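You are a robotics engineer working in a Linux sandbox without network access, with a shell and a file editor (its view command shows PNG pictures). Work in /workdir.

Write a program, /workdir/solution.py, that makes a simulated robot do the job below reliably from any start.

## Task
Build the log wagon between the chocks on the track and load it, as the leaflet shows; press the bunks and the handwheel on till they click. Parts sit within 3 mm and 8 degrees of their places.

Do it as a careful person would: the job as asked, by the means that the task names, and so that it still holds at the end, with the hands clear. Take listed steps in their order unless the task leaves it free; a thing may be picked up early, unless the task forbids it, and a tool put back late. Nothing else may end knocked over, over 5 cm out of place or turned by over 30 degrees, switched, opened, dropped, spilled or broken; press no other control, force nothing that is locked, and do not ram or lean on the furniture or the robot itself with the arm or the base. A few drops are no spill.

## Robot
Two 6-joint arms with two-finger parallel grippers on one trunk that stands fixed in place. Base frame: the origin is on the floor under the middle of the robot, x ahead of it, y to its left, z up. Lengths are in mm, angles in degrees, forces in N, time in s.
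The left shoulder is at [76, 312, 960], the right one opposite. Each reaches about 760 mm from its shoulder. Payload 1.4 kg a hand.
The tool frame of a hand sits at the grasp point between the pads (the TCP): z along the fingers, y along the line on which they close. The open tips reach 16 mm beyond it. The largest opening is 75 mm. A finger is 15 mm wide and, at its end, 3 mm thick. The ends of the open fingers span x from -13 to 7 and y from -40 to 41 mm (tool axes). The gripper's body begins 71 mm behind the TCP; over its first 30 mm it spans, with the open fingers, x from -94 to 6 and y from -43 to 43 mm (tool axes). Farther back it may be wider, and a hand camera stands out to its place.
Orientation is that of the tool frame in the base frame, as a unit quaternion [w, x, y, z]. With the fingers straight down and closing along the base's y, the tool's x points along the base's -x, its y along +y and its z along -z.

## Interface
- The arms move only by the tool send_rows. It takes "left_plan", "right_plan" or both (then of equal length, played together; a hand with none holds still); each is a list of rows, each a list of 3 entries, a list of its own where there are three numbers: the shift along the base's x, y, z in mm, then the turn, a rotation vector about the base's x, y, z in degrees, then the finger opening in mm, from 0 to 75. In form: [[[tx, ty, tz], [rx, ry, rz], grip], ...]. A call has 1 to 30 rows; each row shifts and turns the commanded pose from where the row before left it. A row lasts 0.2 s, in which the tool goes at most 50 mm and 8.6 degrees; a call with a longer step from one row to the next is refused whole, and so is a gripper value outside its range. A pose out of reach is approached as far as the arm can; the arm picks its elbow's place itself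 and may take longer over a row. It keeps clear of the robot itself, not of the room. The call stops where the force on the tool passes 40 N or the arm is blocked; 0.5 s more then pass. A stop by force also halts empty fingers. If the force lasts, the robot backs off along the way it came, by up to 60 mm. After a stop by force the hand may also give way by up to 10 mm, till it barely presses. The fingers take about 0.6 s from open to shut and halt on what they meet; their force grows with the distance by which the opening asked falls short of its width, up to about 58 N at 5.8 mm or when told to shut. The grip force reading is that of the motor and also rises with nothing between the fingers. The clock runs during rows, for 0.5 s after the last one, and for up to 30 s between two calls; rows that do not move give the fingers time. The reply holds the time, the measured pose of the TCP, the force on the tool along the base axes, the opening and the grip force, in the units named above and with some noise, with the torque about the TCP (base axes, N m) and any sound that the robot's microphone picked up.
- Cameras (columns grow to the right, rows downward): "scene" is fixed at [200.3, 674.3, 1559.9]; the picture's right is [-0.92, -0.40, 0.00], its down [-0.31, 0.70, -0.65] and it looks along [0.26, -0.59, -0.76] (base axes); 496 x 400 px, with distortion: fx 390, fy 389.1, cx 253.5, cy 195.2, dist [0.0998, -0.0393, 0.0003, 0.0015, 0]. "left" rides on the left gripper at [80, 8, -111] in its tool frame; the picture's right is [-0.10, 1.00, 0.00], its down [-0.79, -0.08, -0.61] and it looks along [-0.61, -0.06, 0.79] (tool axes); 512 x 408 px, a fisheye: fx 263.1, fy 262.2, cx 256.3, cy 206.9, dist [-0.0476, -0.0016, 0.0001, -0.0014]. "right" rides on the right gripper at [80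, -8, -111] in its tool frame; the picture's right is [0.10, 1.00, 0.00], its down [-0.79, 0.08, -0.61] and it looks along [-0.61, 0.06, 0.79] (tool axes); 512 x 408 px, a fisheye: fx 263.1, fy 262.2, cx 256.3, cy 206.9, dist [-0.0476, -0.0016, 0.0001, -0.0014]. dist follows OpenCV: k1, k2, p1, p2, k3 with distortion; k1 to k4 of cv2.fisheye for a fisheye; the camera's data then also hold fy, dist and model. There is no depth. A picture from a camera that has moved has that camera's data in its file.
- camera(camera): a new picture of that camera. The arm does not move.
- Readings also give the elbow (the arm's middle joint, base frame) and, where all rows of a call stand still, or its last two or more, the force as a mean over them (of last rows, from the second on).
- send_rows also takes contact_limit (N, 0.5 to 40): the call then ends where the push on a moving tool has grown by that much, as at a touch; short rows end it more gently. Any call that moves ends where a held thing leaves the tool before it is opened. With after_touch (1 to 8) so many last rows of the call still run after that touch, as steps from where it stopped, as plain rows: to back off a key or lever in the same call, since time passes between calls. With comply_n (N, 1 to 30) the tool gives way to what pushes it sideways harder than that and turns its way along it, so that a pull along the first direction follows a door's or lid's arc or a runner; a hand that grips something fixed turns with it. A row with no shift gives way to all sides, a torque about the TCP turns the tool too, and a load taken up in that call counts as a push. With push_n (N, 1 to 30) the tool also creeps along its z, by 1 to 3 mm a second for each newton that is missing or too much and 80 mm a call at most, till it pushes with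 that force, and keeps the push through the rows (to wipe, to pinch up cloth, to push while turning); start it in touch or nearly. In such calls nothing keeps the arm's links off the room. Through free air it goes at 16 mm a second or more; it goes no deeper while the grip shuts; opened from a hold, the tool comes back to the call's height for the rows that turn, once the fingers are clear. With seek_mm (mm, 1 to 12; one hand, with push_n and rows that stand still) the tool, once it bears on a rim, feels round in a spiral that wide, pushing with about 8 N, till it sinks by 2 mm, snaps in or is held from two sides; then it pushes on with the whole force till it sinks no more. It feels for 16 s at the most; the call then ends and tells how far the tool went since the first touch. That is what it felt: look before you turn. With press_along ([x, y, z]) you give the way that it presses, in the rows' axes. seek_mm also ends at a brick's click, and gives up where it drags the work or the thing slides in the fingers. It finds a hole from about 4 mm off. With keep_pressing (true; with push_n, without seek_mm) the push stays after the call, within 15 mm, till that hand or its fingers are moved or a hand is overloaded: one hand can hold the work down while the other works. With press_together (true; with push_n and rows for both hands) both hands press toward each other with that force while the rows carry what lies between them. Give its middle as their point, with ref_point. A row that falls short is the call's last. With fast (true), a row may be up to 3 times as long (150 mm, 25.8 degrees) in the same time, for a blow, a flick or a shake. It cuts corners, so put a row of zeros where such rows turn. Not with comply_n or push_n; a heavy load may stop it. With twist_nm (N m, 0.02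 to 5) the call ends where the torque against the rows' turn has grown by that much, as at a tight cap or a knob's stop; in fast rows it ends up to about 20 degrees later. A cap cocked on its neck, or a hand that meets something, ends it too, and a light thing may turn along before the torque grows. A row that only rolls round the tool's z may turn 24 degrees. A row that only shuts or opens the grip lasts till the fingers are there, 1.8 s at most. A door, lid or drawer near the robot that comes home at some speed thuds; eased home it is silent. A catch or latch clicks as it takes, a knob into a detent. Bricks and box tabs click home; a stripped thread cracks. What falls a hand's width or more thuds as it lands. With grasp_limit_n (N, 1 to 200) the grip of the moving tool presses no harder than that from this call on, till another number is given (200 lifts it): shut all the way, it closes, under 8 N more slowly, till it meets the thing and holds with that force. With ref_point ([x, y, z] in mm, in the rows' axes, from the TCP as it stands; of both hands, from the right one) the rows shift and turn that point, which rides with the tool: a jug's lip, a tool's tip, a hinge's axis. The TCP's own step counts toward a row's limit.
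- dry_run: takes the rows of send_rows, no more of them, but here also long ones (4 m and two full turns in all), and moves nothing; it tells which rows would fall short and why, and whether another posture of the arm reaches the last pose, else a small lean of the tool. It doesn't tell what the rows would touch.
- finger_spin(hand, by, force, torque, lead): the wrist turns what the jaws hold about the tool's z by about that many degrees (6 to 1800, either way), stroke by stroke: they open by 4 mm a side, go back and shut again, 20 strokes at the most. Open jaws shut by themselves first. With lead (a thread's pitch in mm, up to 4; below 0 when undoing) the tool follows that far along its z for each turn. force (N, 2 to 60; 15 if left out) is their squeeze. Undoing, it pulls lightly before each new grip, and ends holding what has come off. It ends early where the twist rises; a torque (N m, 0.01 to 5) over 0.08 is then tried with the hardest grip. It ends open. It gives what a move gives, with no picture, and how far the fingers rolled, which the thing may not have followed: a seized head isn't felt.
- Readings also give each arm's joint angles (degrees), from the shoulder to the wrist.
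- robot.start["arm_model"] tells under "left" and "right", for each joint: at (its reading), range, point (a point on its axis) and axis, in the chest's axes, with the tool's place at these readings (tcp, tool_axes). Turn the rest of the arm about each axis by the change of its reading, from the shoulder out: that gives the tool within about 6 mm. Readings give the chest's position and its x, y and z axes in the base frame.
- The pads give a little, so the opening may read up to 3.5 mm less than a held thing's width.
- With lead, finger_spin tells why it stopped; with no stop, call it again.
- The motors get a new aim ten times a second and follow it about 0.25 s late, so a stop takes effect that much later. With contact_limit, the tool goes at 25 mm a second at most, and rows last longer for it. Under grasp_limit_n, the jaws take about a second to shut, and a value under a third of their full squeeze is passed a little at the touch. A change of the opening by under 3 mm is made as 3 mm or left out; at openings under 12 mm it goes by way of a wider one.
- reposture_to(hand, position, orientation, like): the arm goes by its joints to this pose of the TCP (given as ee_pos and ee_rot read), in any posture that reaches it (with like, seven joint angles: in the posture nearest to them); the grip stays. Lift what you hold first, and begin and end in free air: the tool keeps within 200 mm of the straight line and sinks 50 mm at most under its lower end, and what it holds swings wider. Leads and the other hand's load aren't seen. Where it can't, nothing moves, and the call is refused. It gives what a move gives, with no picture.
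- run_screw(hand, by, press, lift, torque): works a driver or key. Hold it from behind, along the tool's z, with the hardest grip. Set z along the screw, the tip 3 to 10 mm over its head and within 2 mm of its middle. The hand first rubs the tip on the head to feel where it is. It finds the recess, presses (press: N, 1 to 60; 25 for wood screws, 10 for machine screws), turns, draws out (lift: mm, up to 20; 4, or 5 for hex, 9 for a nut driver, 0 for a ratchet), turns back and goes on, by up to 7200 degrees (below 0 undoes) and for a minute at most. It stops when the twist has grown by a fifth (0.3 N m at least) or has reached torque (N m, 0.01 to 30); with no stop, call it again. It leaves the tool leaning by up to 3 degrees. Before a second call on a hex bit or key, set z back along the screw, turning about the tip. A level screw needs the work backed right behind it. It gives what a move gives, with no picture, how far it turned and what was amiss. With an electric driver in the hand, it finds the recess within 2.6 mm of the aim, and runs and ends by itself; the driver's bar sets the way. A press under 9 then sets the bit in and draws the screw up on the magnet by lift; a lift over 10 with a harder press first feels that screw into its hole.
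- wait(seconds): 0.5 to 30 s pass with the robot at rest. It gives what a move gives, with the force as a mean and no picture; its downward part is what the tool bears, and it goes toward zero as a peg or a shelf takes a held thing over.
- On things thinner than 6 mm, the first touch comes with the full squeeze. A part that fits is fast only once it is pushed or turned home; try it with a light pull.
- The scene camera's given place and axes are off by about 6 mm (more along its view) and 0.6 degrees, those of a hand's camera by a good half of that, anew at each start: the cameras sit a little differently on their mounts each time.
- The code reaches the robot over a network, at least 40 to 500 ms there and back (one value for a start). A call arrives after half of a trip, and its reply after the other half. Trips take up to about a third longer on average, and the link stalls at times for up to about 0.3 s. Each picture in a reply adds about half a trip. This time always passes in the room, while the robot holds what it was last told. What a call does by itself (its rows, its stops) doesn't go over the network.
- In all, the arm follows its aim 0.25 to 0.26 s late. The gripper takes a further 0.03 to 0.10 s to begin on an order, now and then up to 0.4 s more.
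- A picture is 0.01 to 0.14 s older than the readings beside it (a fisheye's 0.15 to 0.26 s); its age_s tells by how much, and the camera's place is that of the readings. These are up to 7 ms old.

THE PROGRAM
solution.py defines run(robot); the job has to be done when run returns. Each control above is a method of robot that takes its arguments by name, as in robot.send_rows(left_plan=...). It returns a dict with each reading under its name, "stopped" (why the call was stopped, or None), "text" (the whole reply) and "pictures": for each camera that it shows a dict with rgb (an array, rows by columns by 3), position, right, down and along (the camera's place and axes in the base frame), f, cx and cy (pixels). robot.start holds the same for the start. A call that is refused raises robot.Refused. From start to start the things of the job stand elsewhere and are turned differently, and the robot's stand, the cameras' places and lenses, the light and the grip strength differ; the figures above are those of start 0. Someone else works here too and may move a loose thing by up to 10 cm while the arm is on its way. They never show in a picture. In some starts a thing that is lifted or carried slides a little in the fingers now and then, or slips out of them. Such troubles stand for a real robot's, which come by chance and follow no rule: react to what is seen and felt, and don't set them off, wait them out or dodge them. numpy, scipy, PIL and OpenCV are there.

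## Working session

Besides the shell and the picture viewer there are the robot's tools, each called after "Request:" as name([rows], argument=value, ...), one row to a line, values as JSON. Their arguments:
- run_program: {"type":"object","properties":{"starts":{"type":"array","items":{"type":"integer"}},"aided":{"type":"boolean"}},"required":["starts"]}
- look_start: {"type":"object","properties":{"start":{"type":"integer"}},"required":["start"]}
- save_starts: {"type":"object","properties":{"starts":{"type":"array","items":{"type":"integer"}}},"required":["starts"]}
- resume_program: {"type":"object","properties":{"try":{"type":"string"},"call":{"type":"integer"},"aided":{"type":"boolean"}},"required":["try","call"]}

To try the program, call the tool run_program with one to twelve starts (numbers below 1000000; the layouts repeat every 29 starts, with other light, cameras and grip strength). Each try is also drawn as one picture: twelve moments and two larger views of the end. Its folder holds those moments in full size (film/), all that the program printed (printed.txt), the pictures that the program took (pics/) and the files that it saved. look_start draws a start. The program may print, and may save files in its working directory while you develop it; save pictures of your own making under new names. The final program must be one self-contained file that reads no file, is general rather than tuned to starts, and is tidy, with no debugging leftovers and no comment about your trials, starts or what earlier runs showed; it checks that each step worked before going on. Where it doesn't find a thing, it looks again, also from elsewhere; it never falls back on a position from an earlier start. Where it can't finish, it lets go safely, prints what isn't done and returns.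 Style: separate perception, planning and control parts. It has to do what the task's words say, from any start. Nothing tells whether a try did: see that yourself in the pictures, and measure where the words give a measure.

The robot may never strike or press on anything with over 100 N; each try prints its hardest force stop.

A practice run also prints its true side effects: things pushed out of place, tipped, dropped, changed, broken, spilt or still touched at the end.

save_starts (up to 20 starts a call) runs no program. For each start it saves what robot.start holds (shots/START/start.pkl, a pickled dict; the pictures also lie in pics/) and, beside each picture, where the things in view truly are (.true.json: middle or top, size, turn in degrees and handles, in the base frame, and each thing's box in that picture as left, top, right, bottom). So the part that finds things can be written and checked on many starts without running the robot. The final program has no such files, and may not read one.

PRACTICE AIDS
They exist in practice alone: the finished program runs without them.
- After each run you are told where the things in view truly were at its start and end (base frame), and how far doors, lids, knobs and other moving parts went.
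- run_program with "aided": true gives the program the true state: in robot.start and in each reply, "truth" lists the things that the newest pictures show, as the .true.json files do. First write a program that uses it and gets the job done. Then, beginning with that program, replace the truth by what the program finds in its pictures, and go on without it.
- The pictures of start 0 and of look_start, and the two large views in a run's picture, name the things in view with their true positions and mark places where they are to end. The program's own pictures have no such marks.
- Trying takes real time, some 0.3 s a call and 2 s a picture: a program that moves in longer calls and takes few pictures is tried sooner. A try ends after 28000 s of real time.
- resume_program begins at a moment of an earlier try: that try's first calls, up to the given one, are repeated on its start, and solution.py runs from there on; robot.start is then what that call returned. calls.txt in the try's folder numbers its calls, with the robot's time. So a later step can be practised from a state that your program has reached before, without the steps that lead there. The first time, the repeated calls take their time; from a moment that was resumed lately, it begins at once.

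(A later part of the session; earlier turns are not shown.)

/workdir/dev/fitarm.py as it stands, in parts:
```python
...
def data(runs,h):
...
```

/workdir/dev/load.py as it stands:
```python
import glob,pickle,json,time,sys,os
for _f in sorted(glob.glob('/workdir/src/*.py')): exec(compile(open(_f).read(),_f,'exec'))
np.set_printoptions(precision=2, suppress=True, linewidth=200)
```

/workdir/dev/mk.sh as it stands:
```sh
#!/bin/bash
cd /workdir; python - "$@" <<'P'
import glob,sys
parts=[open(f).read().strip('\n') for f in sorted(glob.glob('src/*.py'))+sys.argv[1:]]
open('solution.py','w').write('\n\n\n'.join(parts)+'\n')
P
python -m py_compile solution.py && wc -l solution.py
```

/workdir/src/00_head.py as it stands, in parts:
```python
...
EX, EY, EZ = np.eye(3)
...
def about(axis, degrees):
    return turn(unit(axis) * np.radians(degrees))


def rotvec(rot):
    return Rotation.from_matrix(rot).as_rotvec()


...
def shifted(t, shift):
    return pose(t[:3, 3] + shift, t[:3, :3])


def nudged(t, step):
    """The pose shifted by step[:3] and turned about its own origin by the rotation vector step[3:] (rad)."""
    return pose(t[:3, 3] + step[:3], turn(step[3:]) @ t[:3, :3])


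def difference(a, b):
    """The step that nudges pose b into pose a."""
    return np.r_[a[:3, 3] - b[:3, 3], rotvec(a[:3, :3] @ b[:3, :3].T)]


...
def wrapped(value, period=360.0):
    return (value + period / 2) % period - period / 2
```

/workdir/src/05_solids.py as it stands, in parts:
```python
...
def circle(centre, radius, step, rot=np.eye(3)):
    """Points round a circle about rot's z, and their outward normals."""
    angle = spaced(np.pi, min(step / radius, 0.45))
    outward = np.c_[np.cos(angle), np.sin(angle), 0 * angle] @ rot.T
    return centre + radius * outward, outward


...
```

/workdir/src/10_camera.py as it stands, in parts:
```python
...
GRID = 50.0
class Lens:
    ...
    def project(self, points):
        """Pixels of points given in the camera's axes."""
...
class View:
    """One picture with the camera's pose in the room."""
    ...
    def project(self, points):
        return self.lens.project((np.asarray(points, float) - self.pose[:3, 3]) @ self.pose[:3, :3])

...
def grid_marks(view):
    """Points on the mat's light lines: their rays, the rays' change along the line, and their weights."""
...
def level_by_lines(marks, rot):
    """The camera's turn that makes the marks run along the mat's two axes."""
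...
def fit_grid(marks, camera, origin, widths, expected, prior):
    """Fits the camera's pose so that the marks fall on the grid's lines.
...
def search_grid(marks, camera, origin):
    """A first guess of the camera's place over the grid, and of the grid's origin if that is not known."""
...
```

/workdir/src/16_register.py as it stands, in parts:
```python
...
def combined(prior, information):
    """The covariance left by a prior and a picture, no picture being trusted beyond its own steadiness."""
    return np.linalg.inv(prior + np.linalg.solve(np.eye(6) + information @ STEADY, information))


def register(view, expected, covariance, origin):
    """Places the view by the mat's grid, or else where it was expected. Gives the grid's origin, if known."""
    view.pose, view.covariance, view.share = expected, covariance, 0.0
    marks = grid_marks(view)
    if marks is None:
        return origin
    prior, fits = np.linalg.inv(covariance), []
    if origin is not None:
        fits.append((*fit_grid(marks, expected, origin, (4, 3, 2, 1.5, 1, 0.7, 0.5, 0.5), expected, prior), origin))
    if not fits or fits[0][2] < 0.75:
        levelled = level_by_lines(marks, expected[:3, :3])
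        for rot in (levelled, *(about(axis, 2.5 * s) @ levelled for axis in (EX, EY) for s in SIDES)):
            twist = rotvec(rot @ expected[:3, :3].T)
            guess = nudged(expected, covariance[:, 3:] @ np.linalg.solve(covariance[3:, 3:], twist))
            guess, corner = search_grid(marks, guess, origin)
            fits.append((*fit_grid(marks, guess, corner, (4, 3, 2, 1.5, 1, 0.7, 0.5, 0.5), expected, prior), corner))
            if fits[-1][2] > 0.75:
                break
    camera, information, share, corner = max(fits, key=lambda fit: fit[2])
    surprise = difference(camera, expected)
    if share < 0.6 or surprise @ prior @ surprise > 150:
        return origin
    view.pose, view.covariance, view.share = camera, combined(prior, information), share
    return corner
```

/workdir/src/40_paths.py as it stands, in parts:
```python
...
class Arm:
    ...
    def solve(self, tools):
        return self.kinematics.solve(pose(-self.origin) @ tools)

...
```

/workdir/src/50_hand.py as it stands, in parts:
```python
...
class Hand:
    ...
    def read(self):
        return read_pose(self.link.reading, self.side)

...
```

```bash
cd /workdir; cut -c1-200 runs/009_start4/log.txt; ls -la --time-style=full-iso runs/009_start*/log.txt runs/009_start*/pics/000_left.png
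```

```text
   swing True (np.float64(2.352223125128122), np.float64(0.2599612952844329))
mount [2.78 0.8  3.03]
0 left first share 0.95 innov [  4.48 -11.52   5.96   0.53   3.81  -1.14] sd [21.96 21.16  9.84  2.24  3.67  2.31] post [0.31 0.24 0.2 ] [15. 23. 95. 58. 91. 15.]
   swing True (np.float64(3.8629833150702715), np.float64(0.3736976044431536))
1 left first share 0.95 innov [ 0.48  1.63 -1.24  0.68 -0.1  -0.12] sd [1.84 1.22 0.96 0.26 0.26 0.19] post [0.29 0.29 0.23] [30. 27. 88. 52. 93. 16.]
   swing True (np.float64(4.809469349745968), np.float64(0.15617343646397444))
2 left first share 0.97 innov [ 1.33 -1.3  -0.5  -0.4  -0.3   0.43] sd [2.27 1.83 1.71 0.4  0.49 0.38] post [0.27 0.32 0.21] [ -8.   8. 114.  28.  91.   3.]
   swing True (np.float64(3.0524485463688857), np.float64(0.7005025794258555))
mount [ 1.99 -0.33 -3.34]
3 right first share 0.97 innov [34.87 -8.03  2.85 -1.08  2.27  0.44] sd [ 8.64  7.77 10.42  2.61  3.45  2.31] post [0.29 0.31 0.17] [30. 26. 90. 59. 92. 20.]
   swing True (np.float64(3.0771815720102045), np.float64(0.617594907089215))
4 right first share 0.97 innov [-1.95 -6.23  2.48  0.03  0.34  0.13] sd [1.09 0.89 1.03 0.26 0.25 0.21] post [0.28 0.23 0.23] [45. 31. 80. 56. 94. 25.]
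   swing True (np.float64(4.322002758797944), np.float64(0.19853414381141582))
5 right first share 0.95 innov [ 5.08  7.09 -9.26  0.44  0.13 -0.09] sd [1.76 1.39 1.82 0.39 0.5  0.39] post [0.27 0.39 0.25] [ 12.   5. 120.  33.  94.  12.]
   swing True (np.float64(1.5347081659625388), np.float64(0.4411522512900625))
6 left spot share 0.96 innov [-0.34  0.34 -0.45 -0.3  -0.29 -0.22] sd [0.93 0.82 0.87 0.24 0.27 0.21] post [0.21 0.22 0.16] [-15.   9. 116.  47.  91.   3.]
   swing True (np.float64(2.633694600978285), np.float64(0.3428264289812166))
7 left spot share 0.98 innov [ 0.14  0.3  -1.91 -0.38  0.15  0.19] sd [1.64 1.47 1.68 0.59 0.62 0.36] post [0.23 0.25 0.23] [-23.  -8. 134.  39.  75. -53.]
   swing True (np.float64(4.11539837259045), np.float64(0.27136107424879935))
8 left spot share 0.95 innov [-0.54  0.18  1.31 -0.33 -0.42  0.18] sd [1.27 1.27 1.42 0.35 0.38 0.35] post [0.22 0.25 0.17] [-10.  32.  84.  55.  91.   2.]
   swing True (np.float64(2.9162038326002246), np.float64(0.41280512551840776))
9 left spot share 0.00 innov [0. 0. 0. 0. 0. 0.] sd [1.45 1.26 1.84 0.32 0.39 0.32] post [1.45 1.26 1.84] [-7. 61. 34. 67. 91.  3.]
   swing True (np.float64(2.541460746717241), np.float64(0.14338715178136788))
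10 left spot share 0.97 innov [-2.3   0.19 -1.56 -0.23 -0.38  0.05] sd [1.49 1.42 1.87 0.43 0.42 0.34] post [0.24 0.24 0.32] [ -2.  49.  57.  52. 108.  45.]
   swing True (np.float64(0.502478444217406), np.float64(0.2948816326363375))
11 left spot share 0.96 innov [ 0.99  0.61 -0.42  0.83 -0.13 -0.07] sd [1.32 1.25 1.1  0.33 0.33 0.32] post [0.3  0.25 0.21] [28. 32. 85. 51. 91.  3.]
   swing True (np.float64(2.9784506917267217), np.float64(0.7729768382047897))
   swing True (np.float64(5.209015456055151), np.float64(0.9385741931171323))
12 right spot share 0.93 innov [  2.02 -13.34   0.89  -0.67  -0.28   0.05] sd [1.35 1.45 1.14 0.36 0.36 0.32] post [0.43 0.35 0.41] [ 54.  12. 114.  48.  90.   4.]
   swing True (np.float64(3.7812760822269595), np.float64(1.037145195583159))
13 right spot share 0.96 innov [ 1.48  0.66 -1.49  0.17 -0.01  0.18] sd [0.96 0.91 1.04 0.27 0.3  0.25] post [0.27 0.29 0.24] [ 35.  -3. 131.  45.  90.   4.]
   swing True (np.float64(3.5763363080120865), np.float64(0.7575289172845031))
14 right spot share 0.89 innov [ 2.26 -4.62 -1.32 -0.27  1.12  0.03] sd [1.44 1.62 1.63 0.65 0.61 0.35] post [0.49 0.44 0.91] [ 36. -12. 138.  42.  73. -60.]
   swing True (np.float64(1.1349544436285621), np.float64(0.3146051790638214))
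15 right spot share 0.94 innov [ 4.04 -5.07 -3.17 -0.21 -0.62 -0.15] sd [1.39 1.46 1.34 0.43 0.51 0.34] post [0.49 0.43 0.42] [ 54.  -8. 136.  41. 108.  64.]
   swing True (np.float64(1.463637177717943), np.float64(0.8317745135046175))
16 right spot share 0.97 innov [2.05 2.1  1.27 0.07 0.05 0.06] sd [1.13 1.2  1.21 0.34 0.35 0.33] post [0.24 0.34 0.2 ] [23. 26. 94. 48. 90.  3.]
   swing True (np.float64(3.4658017931743155), np.float64(0.15013187487562824))
17 right spot share 0.96 innov [-1.6  -0.45 -1.45 -0.57  0.61  0.25] sd [1.3  1.12 1.4  0.35 0.32 0.3 ] post [0.24 0.23 0.24] [54. 47. 62. 49. 91.  2.]
   swing True (np.float64(5.07328368921016), np.float64(0.6106691026632585))
left [ -0.12  -0.18   0.05   3.56  -0.85  -1.29   0.     0.01   0.18   0.12  -0.53  -0.    16.04 -17.11  -0.68   0.11  -0.16  -0.14  -0.01   0.    -0.     0.42   0.43  -0.46   0.01  -0.    -0.  ]
right [ -0.68   0.83  -0.64   2.36   0.18  -1.04   0.    -0.01  -0.06   0.28  -1.13  -0.    49.59 -19.12  -2.01  -0.     0.03   0.26   0.01   0.01   0.    -0.24   0.26  -0.01  -0.     0.01   0.  ]
-rw-r--r-- 1 agent agent   4797 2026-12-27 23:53:22.543465552 +0000 runs/009_start4/log.txt
-rw-r--r-- 1 agent agent 311631 1970-01-01 00:00:00.000000000 +0000 runs/009_start4/pics/000_left.png
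-rw-r--r-- 1 agent agent   4815 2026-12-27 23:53:19.035465424 +0000 runs/009_start7/log.txt
-rw-r--r-- 1 agent agent 299935 1970-01-01 00:00:00.000000000 +0000 runs/009_start7/pics/000_left.png
```

```bash
cd /workdir && python - <<'E'
s=open('/workdir/src/16_register.py').read()
a=s.index("def register(")
s=s[:a]+'''def register(view, expected, covariance, origin):
    """Places the view by the mat's grid, or else where it was expected. Gives the grid's origin, if known."""
    def turned_to(rot):
        twist = rotvec(rot @ expected[:3, :3].T)
        return nudged(expected, covariance[:, 3:] @ np.linalg.solve(covariance[3:, 3:], twist))

    view.pose, view.covariance, view.share = expected, covariance, 0.0
    marks = grid_marks(view)
    if marks is None:
        return origin
    widths, prior, fits = (4, 3, 2, 1.5, 1, 0.7, 0.5, 0.5), np.linalg.inv(covariance), []
    if origin is not None:
        fits.append((*fit_grid(marks, expected, origin, widths, expected, prior), origin))
    if not fits or fits[0][2] < 0.75:
        levelled = level_by_lines(marks, expected[:3, :3])
        for rot in (levelled, *(about(axis, 2.5 * s) @ levelled for axis in (EX, EY) for s in (-1, 1))):
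            guess, corner = search_grid(marks, turned_to(rot), origin)
            fits.append((*fit_grid(marks, guess, corner, widths, guess, prior / 4), corner))
            if fits[-1][2] > 0.75:
                break
    camera, information, share, corner = max(fits, key=lambda fit: fit[2])
    slip = (turned_to(camera[:3, :3]) - camera)[:2, 3]
    if origin is None:
        corner = corner + slip
    else:
        slip -= wrapped(slip, GRID)
    camera = shifted(camera, np.r_[slip, 0])
    surprise = difference(camera, expected)
    if share < 0.6 or surprise @ prior @ surprise > 150:
        return origin
    view.pose, view.covariance, view.share = camera, combined(prior, information), share
    return corner
'''
open('/workdir/src/16_register.py','w').write(s)
E
cat > dev/data.py <<'E'
exec(open('/workdir/dev/load.py').read())
def load_views(path):
    D=pickle.load(open(path,'rb')); V=[]; lens={}
    for i,d in enumerate(D['views']):
        if d['side'] not in lens: lens[d['side']]=Lens(d['picture'])
        v=View(d['picture'],lens[d['side']],d['opening']); v.pose,v.covariance,v.share,v.mount=d['pose'],d['cov'],d['share'],d['mount']; v.side=d['side']; v.tag=d['tag']; v.i=i; V.append(v)
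    return D,V
def upright(v,scale=1.0,gamma=0.8,text=None,dots=()):
    im=v.rgb[:,:,::-1]; im=(255*(im/255.)**gamma).astype(np.uint8)
    im=cv2.resize(cv2.rotate(im,cv2.ROTATE_180),None,fx=scale,fy=scale,interpolation=cv2.INTER_AREA if scale<1 else cv2.INTER_CUBIC)
    for px,col in dots:
        for q in ([511,407]-px+.5)*scale-.5: cv2.circle(im,tuple(np.round(q*16).astype(int)),12,col,-1,cv2.LINE_AA,4)
    cv2.putText(im,str(v.i) if text is None else text,(5,18),0,0.6,(0,255,255),2); return im
def crop(v,centre,half=48,sc=4,gamma=0.7,dots=(),text=None):
    u=np.round(v.project(centre)).astype(int)
    im=cv2.warpAffine(v.rgb[:,:,::-1],np.array([[-sc,0,sc*(u[0]+half)],[0,-sc,sc*(u[1]+half)]],float),(2*half*sc,2*half*sc),flags=cv2.INTER_CUBIC)
    im=(255*(im/255.)**gamma).astype(np.uint8)
    for px,col in dots:
        for q in (u+half-px)*sc: cv2.circle(im,tuple(np.round(q*16).astype(int)),14,col,-1,cv2.LINE_AA,4)
    cv2.putText(im,str(v.i) if text is None else text,(5,18),0,0.55,(0,255,255),2); return im
def sheet(ims,cols,name='/workdir/v/a.png'):
    ims=list(ims)
    while len(ims)%cols: ims.append(ims[0]*0)
    cv2.imwrite(name,np.vstack([np.hstack(ims[i:i+cols]) for i in range(0,len(ims),cols)]))
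E
python - <<'E'
exec(open('/workdir/dev/data.py').read())
D,V=load_views('/workdir/runs/009_start7/views.pkl'); print(D['origin'],[round(v.share,2) for v in V])
sheet([upright(v,0.6) for v in V],6)
E
```

```text
[318.25 219.35] [np.float32(0.96), np.float32(0.97), np.float32(0.96), np.float32(0.94), np.float32(0.93), np.float32(0.94), np.float32(0.97), np.float32(0.98), np.float32(0.97), np.float32(0.97), np.float32(0.97), np.float32(0.94), np.float32(0.92), np.float32(0.95), np.float32(0.86), np.float32(0.96), np.float32(0.94), np.float32(0.95)]
```

View /workdir/v/a.png

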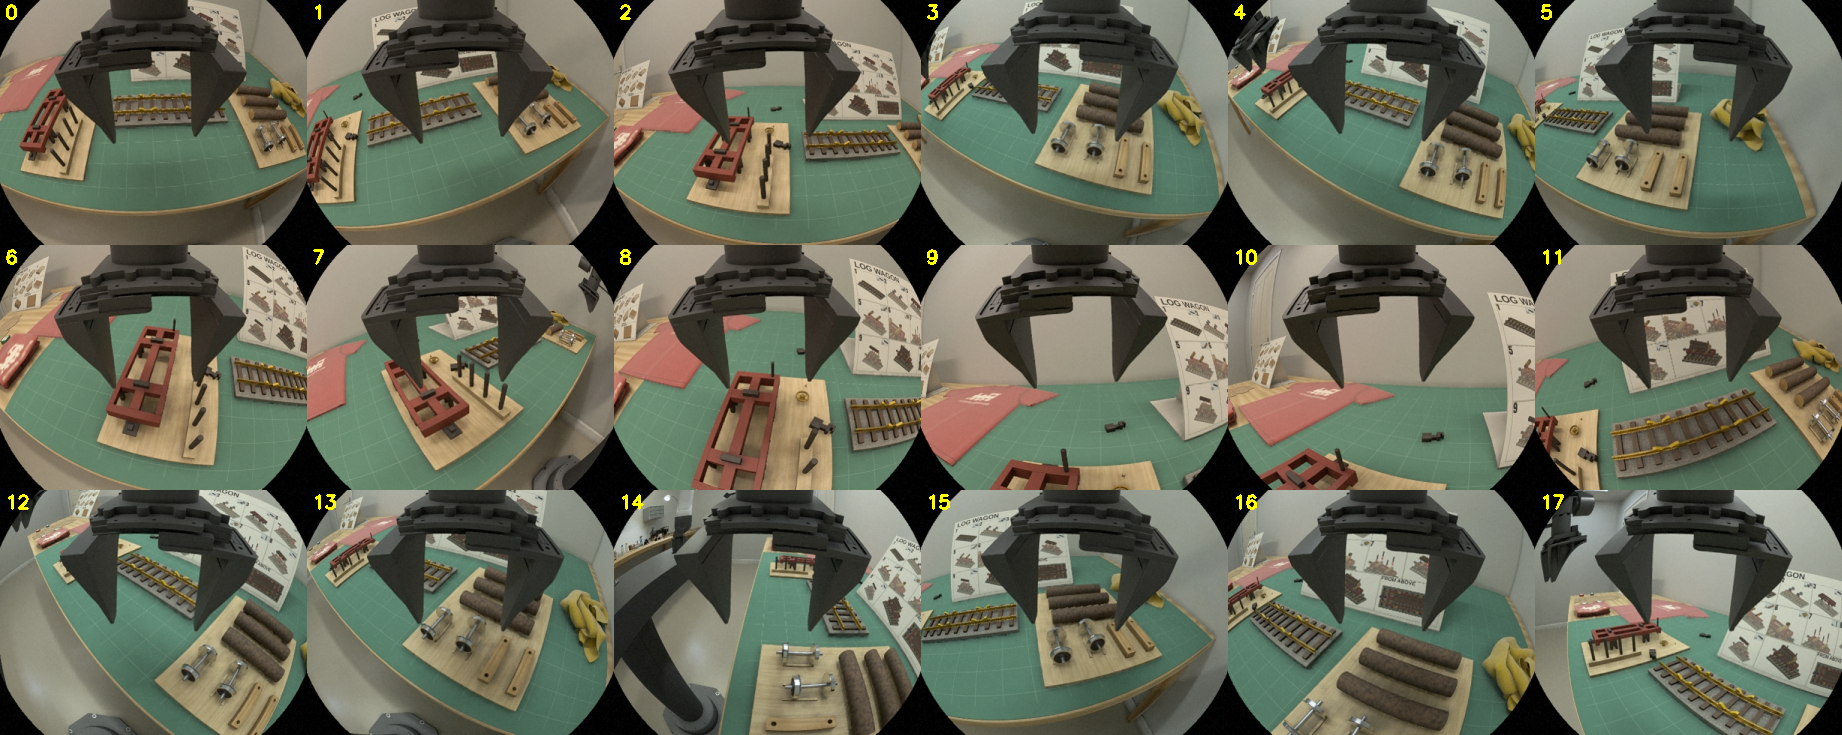

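```bash
cd /workdir && dev/mk.sh dev/ex5.py
```

```text
1181 solution.py
```

Request:
run_program(starts=[0,1,2,3,4,5,6,7,8,9,10,11], aided=true)

```text
start 0: the program ran to its end; ended at 61 s after 38 calls; force stops 0; side effects: none; picture: runs/010_start0/film.png
truly, at the start (base frame, mm): wheelset middle [405.0, -97.0, 764.0], turned -116.0 degrees; wheelset middle [468.0, -175.0, 768.0], turned -89.0 degrees; wagon frame middle [511.0, 404.0, 785.0], turned 5.0 degrees; knuckle coupler middle [551.0, 319.0, 756.0], turned -85.0 degrees; knuckle coupler middle [700.0, 369.0, 748.0], turned 62.0 degrees; stake middle [398.0, 305.0, 783.0], turned -85.0 degrees; stake middle [434.0, 308.0, 783.0], turned -85.0 degrees; stake middle [471.0, 311.0, 783.0], turned -85.0 degrees; stake middle [508.0, 315.0, 783.0], turned -85.0 degrees; log middle [664.0, -186.0, 765.0], turned -89.0 degrees; log middle [608.0, -187.0, 765.0], turned -89.0 degrees; log middle [552.0, -187.0, 765.0], turned -89.0 degrees; log bunk middle [469.0, -229.0, 757.0], turned -89.0 degrees; log bunk middle [433.0, -271.0, 757.0], turned -93.0 degrees; brake handwheel middle [751.0, 352.0, 748.0], turned -46.0 degrees; wagon frame board middle [515.0, 364.0, 752.0], turned -85.0 degrees
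truly, at the end (base frame, mm): wheelset middle [405.0, -97.0, 764.0], turned -116.0 degrees; wheelset middle [468.0, -175.0, 768.0], turned -89.0 degrees; wagon frame middle [511.0, 404.0, 785.0], turned 5.0 degrees; knuckle coupler middle [551.0, 319.0, 756.0], turned -85.0 degrees; knuckle coupler middle [700.0, 369.0, 748.0], turned 62.0 degrees; stake middle [398.0, 305.0, 783.0], turned -85.0 degrees; stake middle [434.0, 308.0, 783.0], turned -85.0 degrees; stake middle [471.0, 311.0, 783.0], turned -85.0 degrees; stake middle [508.0, 315.0, 783.0], turned -85.0 degrees; log middle [664.0, -186.0, 765.0], turned -89.0 degrees; log middle [608.0, -187.0, 765.0], turned -89.0 degrees; log middle [552.0, -187.0, 765.0], turned -89.0 degrees; log bunk middle [469.0, -229.0, 757.0], turned -89.0 degrees; log bunk middle [433.0, -271.0, 757.0], turned -93.0 degrees; brake handwheel middle [751.0, 352.0, 748.0], turned -46.0 degrees; wagon frame board middle [515.0, 364.0, 752.0], turned -85.0 degrees

start 1: the program ran to its end; ended at 72 s after 38 calls; force stops 0; side effects: none; picture: runs/010_start1/film.png
truly, at the start (base frame, mm): wheelset middle [320.0, -99.0, 760.0], turned -94.0 degrees; wheelset middle [311.0, -201.0, 768.0], turned -7.0 degrees; wagon frame middle [425.0, 349.0, 785.0], turned 5.0 degrees; knuckle coupler middle [465.0, 265.0, 756.0], turned -85.0 degrees; knuckle coupler middle [636.0, 279.0, 748.0], turned 166.0 degrees; stake middle [312.0, 250.0, 783.0], turned -85.0 degrees; stake middle [349.0, 254.0, 783.0], turned -85.0 degrees; stake middle [385.0, 257.0, 783.0], turned -85.0 degrees; stake middle [422.0, 260.0, 783.0], turned -85.0 degrees; log middle [559.0, -225.0, 765.0], turned -90.0 degrees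; log middle [503.0, -225.0, 765.0], turned -90.0 degrees; log middle [447.0, -225.0, 765.0], turned -90.0 degrees; log bunk middle [387.0, -347.0, 752.0], turned 88.0 degrees; log bunk middle [438.0, -119.0, 757.0], turned -99.0 degrees; brake handwheel middle [601.0, 327.0, 748.0], turned -93.0 degrees; wheel and log board middle [445.0, -225.0, 748.0], turned -90.0 degrees
truly, at the end (base frame, mm): wheelset middle [320.0, -99.0, 760.0], turned -94.0 degrees; wheelset middle [311.0, -201.0, 768.0], turned -7.0 degrees; wagon frame middle [425.0, 349.0, 785.0], turned 5.0 degrees; knuckle coupler middle [465.0, 265.0, 756.0], turned -85.0 degrees; knuckle coupler middle [636.0, 279.0, 748.0], turned 166.0 degrees; stake middle [312.0, 250.0, 783.0], turned -85.0 degrees; stake middle [349.0, 254.0, 783.0], turned -85.0 degrees; stake middle [385.0, 257.0, 783.0], turned -85.0 degrees; stake middle [422.0, 260.0, 783.0], turned -85.0 degrees; log middle [559.0, -225.0, 765.0], turned -90.0 degrees; log middle [503.0, -225.0, 765.0], turned -90.0 degrees; log middle [447.0, -225.0, 765.0], turned -90.0 degrees; log bunk middle [387.0, -347.0, 752.0], turned 88.0 degrees; log bunk middle [438.0, -119.0, 757.0], turned -99.0 degrees; brake handwheel middle [601.0, 327.0, 748.0], turned -93.0 degrees; wheel and log board middle [445.0, -225.0, 748.0], turned -90.0 degrees

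start 2: the program ran to its end; ended at 57 s after 38 calls; force stops 0; side effects: none; picture: runs/010_start2/film.png
truly, at the start (base frame, mm): wheelset middle [270.0, 10.0, 764.0], turned 43.0 degrees; wheelset middle [299.0, -103.0, 768.0], turned -91.0 degrees; wagon frame middle [373.0, 457.0, 785.0], turned -2.0 degrees; knuckle coupler middle [402.0, 369.0, 756.0], turned -92.0 degrees; knuckle coupler middle [489.0, 348.0, 756.0], turned 30.0 degrees; stake middle [248.0, 374.0, 783.0], turned -92.0 degrees; stake middle [285.0, 372.0, 783.0], turned -92.0 degrees; stake middle [322.0, 371.0, 783.0], turned -92.0 degrees; stake middle [359.0, 370.0, 783.0], turned -92.0 degrees; log middle [495.0, -119.0, 765.0], turned -91.0 degrees; log middle [439.0, -119.0, 765.0], turned -91.0 degrees; log middle [383.0, -118.0, 765.0], turned -91.0 degrees; log bunk middle [299.0, -157.0, 757.0], turned -91.0 degrees; log bunk middle [278.0, -216.0, 757.0], turned -97.0 degrees; brake handwheel middle [687.0, 370.0, 748.0], turned 74.0 degrees; wheel and log board middle [381.0, -118.0, 748.0], turned -91.0 degrees
truly, at the end (base frame, mm): wheelset middle [270.0, 10.0, 764.0], turned 43.0 degrees; wheelset middle [299.0, -103.0, 768.0], turned -91.0 degrees; wagon frame middle [373.0, 457.0, 785.0], turned -2.0 degrees; knuckle coupler middle [402.0, 369.0, 756.0], turned -92.0 degrees; knuckle coupler middle [489.0, 348.0, 756.0], turned 30.0 degrees; stake middle [248.0, 374.0, 783.0], turned -92.0 degrees; stake middle [285.0, 372.0, 783.0], turned -92.0 degrees; stake middle [322.0, 371.0, 783.0], turned -92.0 degrees; stake middle [359.0, 370.0, 783.0], turned -92.0 degrees; log middle [495.0, -119.0, 765.0], turned -91.0 degrees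; log middle [439.0, -119.0, 765.0], turned -91.0 degrees; log middle [383.0, -118.0, 765.0], turned -91.0 degrees; log bunk middle [299.0, -157.0, 757.0], turned -91.0 degrees; log bunk middle [278.0, -216.0, 757.0], turned -97.0 degrees; brake handwheel middle [687.0, 370.0, 748.0], turned 74.0 degrees; wagon frame board middle [372.0, 417.0, 752.0], turned -92.0 degrees

start 3: the program ran to its end; ended at 57 s after 38 calls; force stops 0; side effects: none; picture: runs/010_start3/film.png
truly, at the start (base frame, mm): wheelset middle [393.0, -135.0, 764.0], turned 67.0 degrees; wheelset middle [462.0, -210.0, 768.0], turned -88.0 degrees; wagon frame middle [527.0, 367.0, 785.0], turned -2.0 degrees; knuckle coupler middle [573.0, 291.0, 756.0], turned 164.0 degrees; knuckle coupler middle [786.0, 347.0, 748.0], turned 69.0 degrees; stake middle [401.0, 284.0, 783.0], turned -92.0 degrees; stake middle [438.0, 283.0, 783.0], turned -92.0 degrees; stake middle [475.0, 281.0, 783.0], turned -92.0 degrees; stake middle [512.0, 280.0, 783.0], turned -92.0 degrees; log middle [658.0, -217.0, 765.0], turned -88.0 degrees; log middle [604.0, -289.0, 765.0], turned 90.0 degrees; log middle [546.0, -221.0, 765.0], turned -88.0 degrees; log bunk middle [464.0, -264.0, 757.0], turned -88.0 degrees; log bunk middle [431.0, -349.0, 755.0], turned 168.0 degrees; brake handwheel middle [700.0, 243.0, 748.0], turned -175.0 degrees; wagon frame board middle [525.0, 327.0, 752.0], turned -92.0 degrees
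truly, at the end (base frame, mm): wheelset middle [393.0, -135.0, 764.0], turned 67.0 degrees; wheelset middle [462.0, -210.0, 768.0], turned -88.0 degrees; wagon frame middle [527.0, 367.0, 785.0], turned -2.0 degrees; knuckle coupler middle [573.0, 291.0, 756.0], turned 164.0 degrees; knuckle coupler middle [786.0, 347.0, 748.0], turned 69.0 degrees; stake middle [401.0, 284.0, 783.0], turned -92.0 degrees; stake middle [438.0, 283.0, 783.0], turned -92.0 degrees; stake middle [475.0, 281.0, 783.0], turned -92.0 degrees; log middle [658.0, -217.0, 765.0], turned -88.0 degrees; log middle [604.0, -289.0, 765.0], turned 90.0 degrees; log middle [546.0, -221.0, 765.0], turned -88.0 degrees; log bunk middle [464.0, -264.0, 757.0], turned -88.0 degrees; log bunk middle [431.0, -349.0, 755.0], turned 168.0 degrees; brake handwheel middle [700.0, 243.0, 748.0], turned -175.0 degrees; wheel and log board middle [544.0, -221.0, 748.0], turned -88.0 degrees; wagon frame board middle [525.0, 327.0, 752.0], turned -92.0 degrees

start 4: the program ran to its end; ended at 62 s after 38 calls; force stops 0; side effects: none; picture: runs/010_start4/film.png
truly, at the start (base frame, mm): wheelset middle [292.0, -56.0, 764.0], turned 33.0 degrees; wheelset middle [310.0, -160.0, 768.0], turned -88.0 degrees; wagon frame middle [401.0, 402.0, 785.0], turned -5.0 degrees; knuckle coupler middle [426.0, 312.0, 756.0], turned -95.0 degrees; knuckle coupler middle [490.0, 286.0, 756.0], turned -42.0 degrees; stake middle [272.0, 325.0, 783.0], turned -95.0 degrees; stake middle [309.0, 321.0, 783.0], turned -95.0 degrees; stake middle [346.0, 318.0, 783.0], turned -95.0 degrees; stake middle [383.0, 315.0, 783.0], turned -95.0 degrees; log middle [506.0, -169.0, 765.0], turned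 -88.0 degrees; log middle [450.0, -170.0, 765.0], turned -88.0 degrees; log middle [394.0, -172.0, 765.0], turned -88.0 degrees; log bunk middle [272.0, -230.0, 757.0], turned 98.0 degrees; log bunk middle [313.0, -292.0, 755.0], turned 78.0 degrees; brake handwheel middle [627.0, 332.0, 748.0], turned -155.0 degrees; chocked track middle [435.0, 100.0, 758.0], turned -90.0 degrees
truly, at the end (base frame, mm): wheelset middle [292.0, -56.0, 764.0], turned 33.0 degrees; wheelset middle [310.0, -160.0, 768.0], turned -88.0 degrees; wagon frame middle [401.0, 402.0, 785.0], turned -5.0 degrees; knuckle coupler middle [426.0, 312.0, 756.0], turned -95.0 degrees; knuckle coupler middle [490.0, 286.0, 756.0], turned -42.0 degrees; stake middle [272.0, 325.0, 783.0], turned -95.0 degrees; stake middle [309.0, 321.0, 783.0], turned -95.0 degrees; stake middle [346.0, 318.0, 783.0], turned -95.0 degrees; stake middle [383.0, 315.0, 783.0], turned -95.0 degrees; log middle [506.0, -169.0, 765.0], turned -88.0 degrees; log middle [450.0, -170.0, 765.0], turned -88.0 degrees; log middle [394.0, -172.0, 765.0], turned -88.0 degrees; log bunk middle [272.0, -230.0, 757.0], turned 98.0 degrees; log bunk middle [313.0, -292.0, 755.0], turned 78.0 degrees; brake handwheel middle [627.0, 332.0, 748.0], turned -155.0 degrees; wheel and log board middle [392.0, -172.0, 748.0], turned -88.0 degrees

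start 5: the program ran to its end; ended at 54 s after 38 calls; force stops 0; side effects: none; picture: runs/010_start5/film.png
truly, at the start (base frame, mm): wheelset middle [371.0, -70.0, 764.0], turned -36.0 degrees; wheelset middle [385.0, -161.0, 768.0], turned 73.0 degrees; wagon frame middle [522.0, 409.0, 785.0], turned 8.0 degrees; knuckle coupler middle [437.0, 285.0, 756.0], turned -1.0 degrees; knuckle coupler middle [571.0, 340.0, 756.0], turned -81.0 degrees; stake middle [374.0, 308.0, 783.0], turned -81.0 degrees; stake middle [410.0, 314.0, 783.0], turned -81.0 degrees; stake middle [447.0, 319.0, 783.0], turned -81.0 degrees; stake middle [483.0, 325.0, 783.0], turned -81.0 degrees; log middle [610.0, -190.0, 765.0], turned -93.0 degrees; log middle [554.0, -187.0, 765.0], turned -93.0 degrees; log middle [499.0, -185.0, 765.0], turned -93.0 degrees; log bunk middle [413.0, -221.0, 757.0], turned -93.0 degrees; log bunk middle [411.0, -269.0, 757.0], turned -93.0 degrees; brake handwheel middle [635.0, 358.0, 756.0], turned -152.0 degrees; wheel and log board middle [497.0, -185.0, 748.0], turned -93.0 degrees
truly, at the end (base frame, mm): wheelset middle [371.0, -70.0, 764.0], turned -36.0 degrees; wheelset middle [385.0, -161.0, 768.0], turned 73.0 degrees; wagon frame middle [522.0, 409.0, 785.0], turned 8.0 degrees; knuckle coupler middle [437.0, 285.0, 756.0], turned -1.0 degrees; knuckle coupler middle [571.0, 340.0, 756.0], turned -81.0 degrees; stake middle [374.0, 308.0, 783.0], turned -81.0 degrees; stake middle [410.0, 314.0, 783.0], turned -81.0 degrees; stake middle [447.0, 319.0, 783.0], turned -81.0 degrees; stake middle [483.0, 325.0, 783.0], turned -81.0 degrees; log middle [610.0, -190.0, 765.0], turned -93.0 degrees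; log middle [554.0, -187.0, 765.0], turned -93.0 degrees; log middle [499.0, -185.0, 765.0], turned -93.0 degrees; log bunk middle [413.0, -221.0, 757.0], turned -93.0 degrees; log bunk middle [411.0, -269.0, 757.0], turned -93.0 degrees; brake handwheel middle [635.0, 358.0, 756.0], turned -152.0 degrees; wagon frame board middle [487.0, 374.0, 752.0], turned -81.0 degrees

start 6: the program ran to its end; ended at 58 s after 38 calls; force stops 0; side effects: none; picture: runs/010_start6/film.png
truly, at the start (base frame, mm): wheelset middle [413.0, -25.0, 764.0], turned 157.0 degrees; wheelset middle [413.0, -111.0, 768.0], turned -90.0 degrees; wagon frame middle [495.0, 455.0, 785.0], turned 0.0 degrees; knuckle coupler middle [527.0, 368.0, 756.0], turned -90.0 degrees; knuckle coupler middle [573.0, 368.0, 756.0], turned -90.0 degrees; stake middle [373.0, 367.0, 783.0], turned -90.0 degrees; stake middle [410.0, 367.0, 783.0], turned -90.0 degrees; stake middle [447.0, 367.0, 783.0], turned -90.0 degrees; stake middle [484.0, 367.0, 783.0], turned -90.0 degrees; log middle [609.0, -125.0, 765.0], turned -90.0 degrees; log middle [553.0, -125.0, 765.0], turned -90.0 degrees; log middle [497.0, -125.0, 765.0], turned -90.0 degrees; log bunk middle [358.0, -169.0, 757.0], turned -104.0 degrees; log bunk middle [411.0, -232.0, 757.0], turned 79.0 degrees; brake handwheel middle [652.0, 425.0, 748.0], turned -63.0 degrees; wagon frame board middle [495.0, 415.0, 752.0], turned -90.0 degrees
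truly, at the end (base frame, mm): wheelset middle [413.0, -25.0, 764.0], turned 157.0 degrees; wheelset middle [413.0, -111.0, 768.0], turned -90.0 degrees; wagon frame middle [495.0, 455.0, 785.0], turned 0.0 degrees; knuckle coupler middle [527.0, 368.0, 756.0], turned -90.0 degrees; knuckle coupler middle [573.0, 368.0, 756.0], turned -90.0 degrees; stake middle [373.0, 367.0, 783.0], turned -90.0 degrees; stake middle [410.0, 367.0, 783.0], turned -90.0 degrees; stake middle [447.0, 367.0, 783.0], turned -90.0 degrees; stake middle [484.0, 367.0, 783.0], turned -90.0 degrees; log middle [609.0, -125.0, 765.0], turned -90.0 degrees; log middle [553.0, -125.0, 765.0], turned -90.0 degrees; log middle [497.0, -125.0, 765.0], turned -90.0 degrees; log bunk middle [358.0, -169.0, 757.0], turned -104.0 degrees; log bunk middle [411.0, -232.0, 757.0], turned 79.0 degrees; brake handwheel middle [652.0, 425.0, 748.0], turned -63.0 degrees; wagon frame board middle [495.0, 415.0, 752.0], turned -90.0 degrees

start 7: the program ran to its end; ended at 58 s after 38 calls; force stops 0; side effects: none; picture: runs/010_start7/film.png
truly, at the start (base frame, mm): wheelset middle [455.0, -58.0, 768.0], turned -93.0 degrees; wheelset middle [466.0, -119.0, 768.0], turned -88.0 degrees; wagon frame middle [545.0, 455.0, 785.0], turned 0.0 degrees; knuckle coupler middle [574.0, 341.0, 756.0], turned -118.0 degrees; knuckle coupler middle [798.0, 365.0, 748.0], turned -78.0 degrees; stake middle [423.0, 367.0, 783.0], turned -90.0 degrees; stake middle [460.0, 367.0, 783.0], turned -90.0 degrees; stake middle [497.0, 367.0, 783.0], turned -90.0 degrees; stake middle [534.0, 367.0, 783.0], turned -90.0 degrees; log middle [647.0, -142.0, 765.0], turned -93.0 degrees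; log middle [591.0, -140.0, 765.0], turned -93.0 degrees; log middle [535.0, -137.0, 765.0], turned -93.0 degrees; log bunk middle [450.0, -174.0, 757.0], turned -93.0 degrees; log bunk middle [448.0, -222.0, 757.0], turned -93.0 degrees; brake handwheel middle [631.0, 375.0, 756.0], turned 55.0 degrees; wheel and log board middle [533.0, -137.0, 748.0], turned -93.0 degrees
truly, at the end (base frame, mm): wheelset middle [455.0, -58.0, 768.0], turned -93.0 degrees; wheelset middle [466.0, -119.0, 768.0], turned -88.0 degrees; wagon frame middle [545.0, 455.0, 785.0], turned 0.0 degrees; knuckle coupler middle [574.0, 341.0, 756.0], turned -118.0 degrees; knuckle coupler middle [798.0, 365.0, 748.0], turned -78.0 degrees; stake middle [423.0, 367.0, 783.0], turned -90.0 degrees; stake middle [460.0, 367.0, 783.0], turned -90.0 degrees; stake middle [497.0, 367.0, 783.0], turned -90.0 degrees; stake middle [534.0, 367.0, 783.0], turned -90.0 degrees; log middle [647.0, -142.0, 765.0], turned -93.0 degrees; log middle [591.0, -140.0, 765.0], turned -93.0 degrees; log middle [535.0, -137.0, 765.0], turned -93.0 degrees; log bunk middle [450.0, -174.0, 757.0], turned -93.0 degrees; log bunk middle [448.0, -222.0, 757.0], turned -93.0 degrees; brake handwheel middle [631.0, 375.0, 756.0], turned 55.0 degrees; wheel and log board middle [533.0, -137.0, 748.0], turned -93.0 degrees

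start 8: the program ran to its end; ended at 59 s after 38 calls; force stops 0; side effects: none; picture: runs/010_start8/film.png
truly, at the start (base frame, mm): wheelset middle [384.0, -173.0, 768.0], turned -34.0 degrees; wheelset middle [411.0, -254.0, 768.0], turned -93.0 degrees; wagon frame middle [478.0, 315.0, 785.0], turned 0.0 degrees; knuckle coupler middle [510.0, 227.0, 756.0], turned -90.0 degrees; knuckle coupler middle [763.0, 221.0, 748.0], turned -70.0 degrees; stake middle [356.0, 227.0, 783.0], turned -90.0 degrees; stake middle [393.0, 227.0, 783.0], turned -90.0 degrees; stake middle [430.0, 227.0, 783.0], turned -90.0 degrees; stake middle [467.0, 227.0, 783.0], turned -90.0 degrees; log middle [606.0, -278.0, 765.0], turned -93.0 degrees; log middle [550.0, -275.0, 765.0], turned -93.0 degrees; log middle [494.0, -272.0, 765.0], turned -93.0 degrees; log bunk middle [408.0, -308.0, 757.0], turned -93.0 degrees; log bunk middle [368.0, -389.0, 751.0], turned -97.0 degrees; brake handwheel middle [694.0, 248.0, 748.0], turned 66.0 degrees; chocked track middle [535.0, 0.0, 758.0], turned -90.0 degrees
truly, at the end (base frame, mm): wheelset middle [384.0, -173.0, 768.0], turned -34.0 degrees; wheelset middle [411.0, -254.0, 768.0], turned -93.0 degrees; wagon frame middle [478.0, 315.0, 785.0], turned 0.0 degrees; knuckle coupler middle [510.0, 227.0, 756.0], turned -90.0 degrees; knuckle coupler middle [763.0, 221.0, 748.0], turned -70.0 degrees; stake middle [356.0, 227.0, 783.0], turned -90.0 degrees; stake middle [393.0, 227.0, 783.0], turned -90.0 degrees; stake middle [430.0, 227.0, 783.0], turned -90.0 degrees; stake middle [467.0, 227.0, 783.0], turned -90.0 degrees; log middle [606.0, -278.0, 765.0], turned -93.0 degrees; log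 middle [550.0, -275.0, 765.0], turned -93.0 degrees; log middle [494.0, -272.0, 765.0], turned -93.0 degrees; log bunk middle [408.0, -308.0, 757.0], turned -93.0 degrees; log bunk middle [368.0, -389.0, 751.0], turned -97.0 degrees; brake handwheel middle [694.0, 248.0, 748.0], turned 66.0 degrees; wheel and log board middle [492.0, -272.0, 748.0], turned -93.0 degrees

start 9: the program ran to its end; ended at 64 s after 38 calls; force stops 0; side effects: none; picture: runs/010_start9/film.png
truly, at the start (base frame, mm): wheelset middle [358.0, -148.0, 768.0], turned 90.0 degrees; wheelset middle [298.0, -240.0, 764.0], turned 66.0 degrees; wagon frame middle [429.0, 346.0, 785.0], turned 3.0 degrees; knuckle coupler middle [465.0, 260.0, 756.0], turned -87.0 degrees; knuckle coupler middle [714.0, 256.0, 748.0], turned 77.0 degrees; stake middle [311.0, 253.0, 783.0], turned -87.0 degrees; stake middle [348.0, 254.0, 783.0], turned -87.0 degrees; stake middle [385.0, 256.0, 783.0], turned -87.0 degrees; stake middle [422.0, 258.0, 783.0], turned -87.0 degrees; log middle [558.0, -257.0, 765.0], turned -92.0 degrees; log middle [502.0, -255.0, 765.0], turned -92.0 degrees; log middle [446.0, -254.0, 765.0], turned -92.0 degrees; log bunk middle [361.0, -291.0, 757.0], turned -92.0 degrees; log bunk middle [359.0, -339.0, 757.0], turned -92.0 degrees; brake handwheel middle [531.0, 236.0, 756.0], turned 178.0 degrees; wheel and log board middle [444.0, -254.0, 748.0], turned -92.0 degrees
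truly, at the end (base frame, mm): wheelset middle [358.0, -148.0, 768.0], turned 90.0 degrees; wheelset middle [298.0, -240.0, 764.0], turned 66.0 degrees; wagon frame middle [429.0, 346.0, 785.0], turned 3.0 degrees; knuckle coupler middle [465.0, 260.0, 756.0], turned -87.0 degrees; knuckle coupler middle [714.0, 256.0, 748.0], turned 77.0 degrees; stake middle [311.0, 253.0, 783.0], turned -87.0 degrees; stake middle [348.0, 254.0, 783.0], turned -87.0 degrees; stake middle [385.0, 256.0, 783.0], turned -87.0 degrees; stake middle [422.0, 258.0, 783.0], turned -87.0 degrees; log middle [558.0, -257.0, 765.0], turned -92.0 degrees; log middle [502.0, -255.0, 765.0], turned -92.0 degrees; log middle [446.0, -254.0, 765.0], turned -92.0 degrees; log bunk middle [361.0, -291.0, 757.0], turned -92.0 degrees; log bunk middle [359.0, -339.0, 757.0], turned -92.0 degrees; brake handwheel middle [531.0, 236.0, 756.0], turned 178.0 degrees; wheel and log board middle [444.0, -254.0, 748.0], turned -92.0 degrees

start 10: the program ran to its end; ended at 70 s after 38 calls; force stops 0; side effects: none; picture: runs/010_start10/film.png
truly, at the start (base frame, mm): wheelset middle [468.0, -58.0, 764.0], turned -158.0 degrees; wheelset middle [458.0, -162.0, 768.0], turned -94.0 degrees; wagon frame middle [535.0, 418.0, 785.0], turned -7.0 degrees; knuckle coupler middle [557.0, 327.0, 756.0], turned -97.0 degrees; knuckle coupler middle [622.0, 309.0, 756.0], turned 129.0 degrees; stake middle [403.0, 344.0, 783.0], turned -97.0 degrees; stake middle [440.0, 340.0, 783.0], turned -97.0 degrees; stake middle [477.0, 336.0, 783.0], turned -97.0 degrees; stake middle [514.0, 331.0, 783.0], turned -97.0 degrees; log middle [652.0, -189.0, 765.0], turned -94.0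 degrees; log middle [596.0, -185.0, 765.0], turned -94.0 degrees; log middle [541.0, -181.0, 765.0], turned -94.0 degrees; log bunk middle [377.0, -110.0, 751.0], turned 171.0 degrees; log bunk middle [451.0, -264.0, 757.0], turned -94.0 degrees; brake handwheel middle [791.0, 355.0, 748.0], turned 89.0 degrees; wagon frame board middle [530.0, 378.0, 752.0], turned -97.0 degrees
truly, at the end (base frame, mm): wheelset middle [468.0, -58.0, 764.0], turned -158.0 degrees; wheelset middle [458.0, -162.0, 768.0], turned -94.0 degrees; wagon frame middle [535.0, 418.0, 785.0], turned -7.0 degrees; knuckle coupler middle [557.0, 327.0, 756.0], turned -97.0 degrees; knuckle coupler middle [622.0, 309.0, 756.0], turned 129.0 degrees; stake middle [403.0, 344.0, 783.0], turned -97.0 degrees; stake middle [440.0, 340.0, 783.0], turned -97.0 degrees; stake middle [477.0, 336.0, 783.0], turned -97.0 degrees; stake middle [514.0, 331.0, 783.0], turned -97.0 degrees; log middle [652.0, -189.0, 765.0], turned -94.0 degrees; log middle [596.0, -185.0, 765.0], turned -94.0 degrees; log middle [541.0, -181.0, 765.0], turned -94.0 degrees; log bunk middle [377.0, -110.0, 751.0], turned 171.0 degrees; log bunk middle [451.0, -264.0, 757.0], turned -94.0 degrees; brake handwheel middle [791.0, 355.0, 748.0], turned 89.0 degrees; wagon frame board middle [530.0, 378.0, 752.0], turned -97.0 degrees

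start 11: the program ran to its end; ended at 55 s after 38 calls; force stops 0; side effects: none; picture: runs/010_start11/film.png
truly, at the start (base frame, mm): wheelset middle [397.0, -181.0, 764.0], turned -73.0 degrees; wheelset middle [412.0, -270.0, 764.0], turned 106.0 degrees; wagon frame middle [528.0, 364.0, 785.0], turned -8.0 degrees; knuckle coupler middle [442.0, 260.0, 756.0], turned 175.0 degrees; knuckle coupler middle [763.0, 291.0, 748.0], turned -74.0 degrees; stake middle [395.0, 294.0, 783.0], turned -98.0 degrees; stake middle [432.0, 289.0, 783.0], turned -98.0 degrees; stake middle [468.0, 284.0, 783.0], turned -98.0 degrees; stake middle [505.0, 279.0, 783.0], turned -98.0 degrees; log middle [665.0, -234.0, 765.0], turned -87.0 degrees; log middle [609.0, -237.0, 765.0], turned -87.0 degrees; log middle [553.0, -240.0, 765.0], turned -87.0 degrees; log bunk middle [450.0, -101.0, 749.0], turned -83.0 degrees; log bunk middle [473.0, -332.0, 757.0], turned -87.0 degrees; brake handwheel middle [701.0, 314.0, 748.0], turned -105.0 degrees; wheel and log board middle [551.0, -240.0, 748.0], turned -87.0 degrees
truly, at the end (base frame, mm): wheelset middle [397.0, -181.0, 764.0], turned -73.0 degrees; wheelset middle [412.0, -270.0, 764.0], turned 106.0 degrees; wagon frame middle [528.0, 364.0, 785.0], turned -8.0 degrees; knuckle coupler middle [442.0, 260.0, 756.0], turned 175.0 degrees; knuckle coupler middle [763.0, 291.0, 748.0], turned -74.0 degrees; stake middle [395.0, 294.0, 783.0], turned -98.0 degrees; stake middle [432.0, 289.0, 783.0], turned -98.0 degrees; stake middle [468.0, 284.0, 783.0], turned -98.0 degrees; stake middle [505.0, 279.0, 783.0], turned -98.0 degrees; log middle [665.0, -234.0, 765.0], turned -87.0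 degrees; log middle [609.0, -237.0, 765.0], turned -87.0 degrees; log middle [553.0, -240.0, 765.0], turned -87.0 degrees; log bunk middle [450.0, -101.0, 749.0], turned -83.0 degrees; log bunk middle [473.0, -332.0, 757.0], turned -87.0 degrees; brake handwheel middle [701.0, 314.0, 748.0], turned -105.0 degrees; wagon frame board middle [523.0, 325.0, 752.0], turned -98.0 degrees
```

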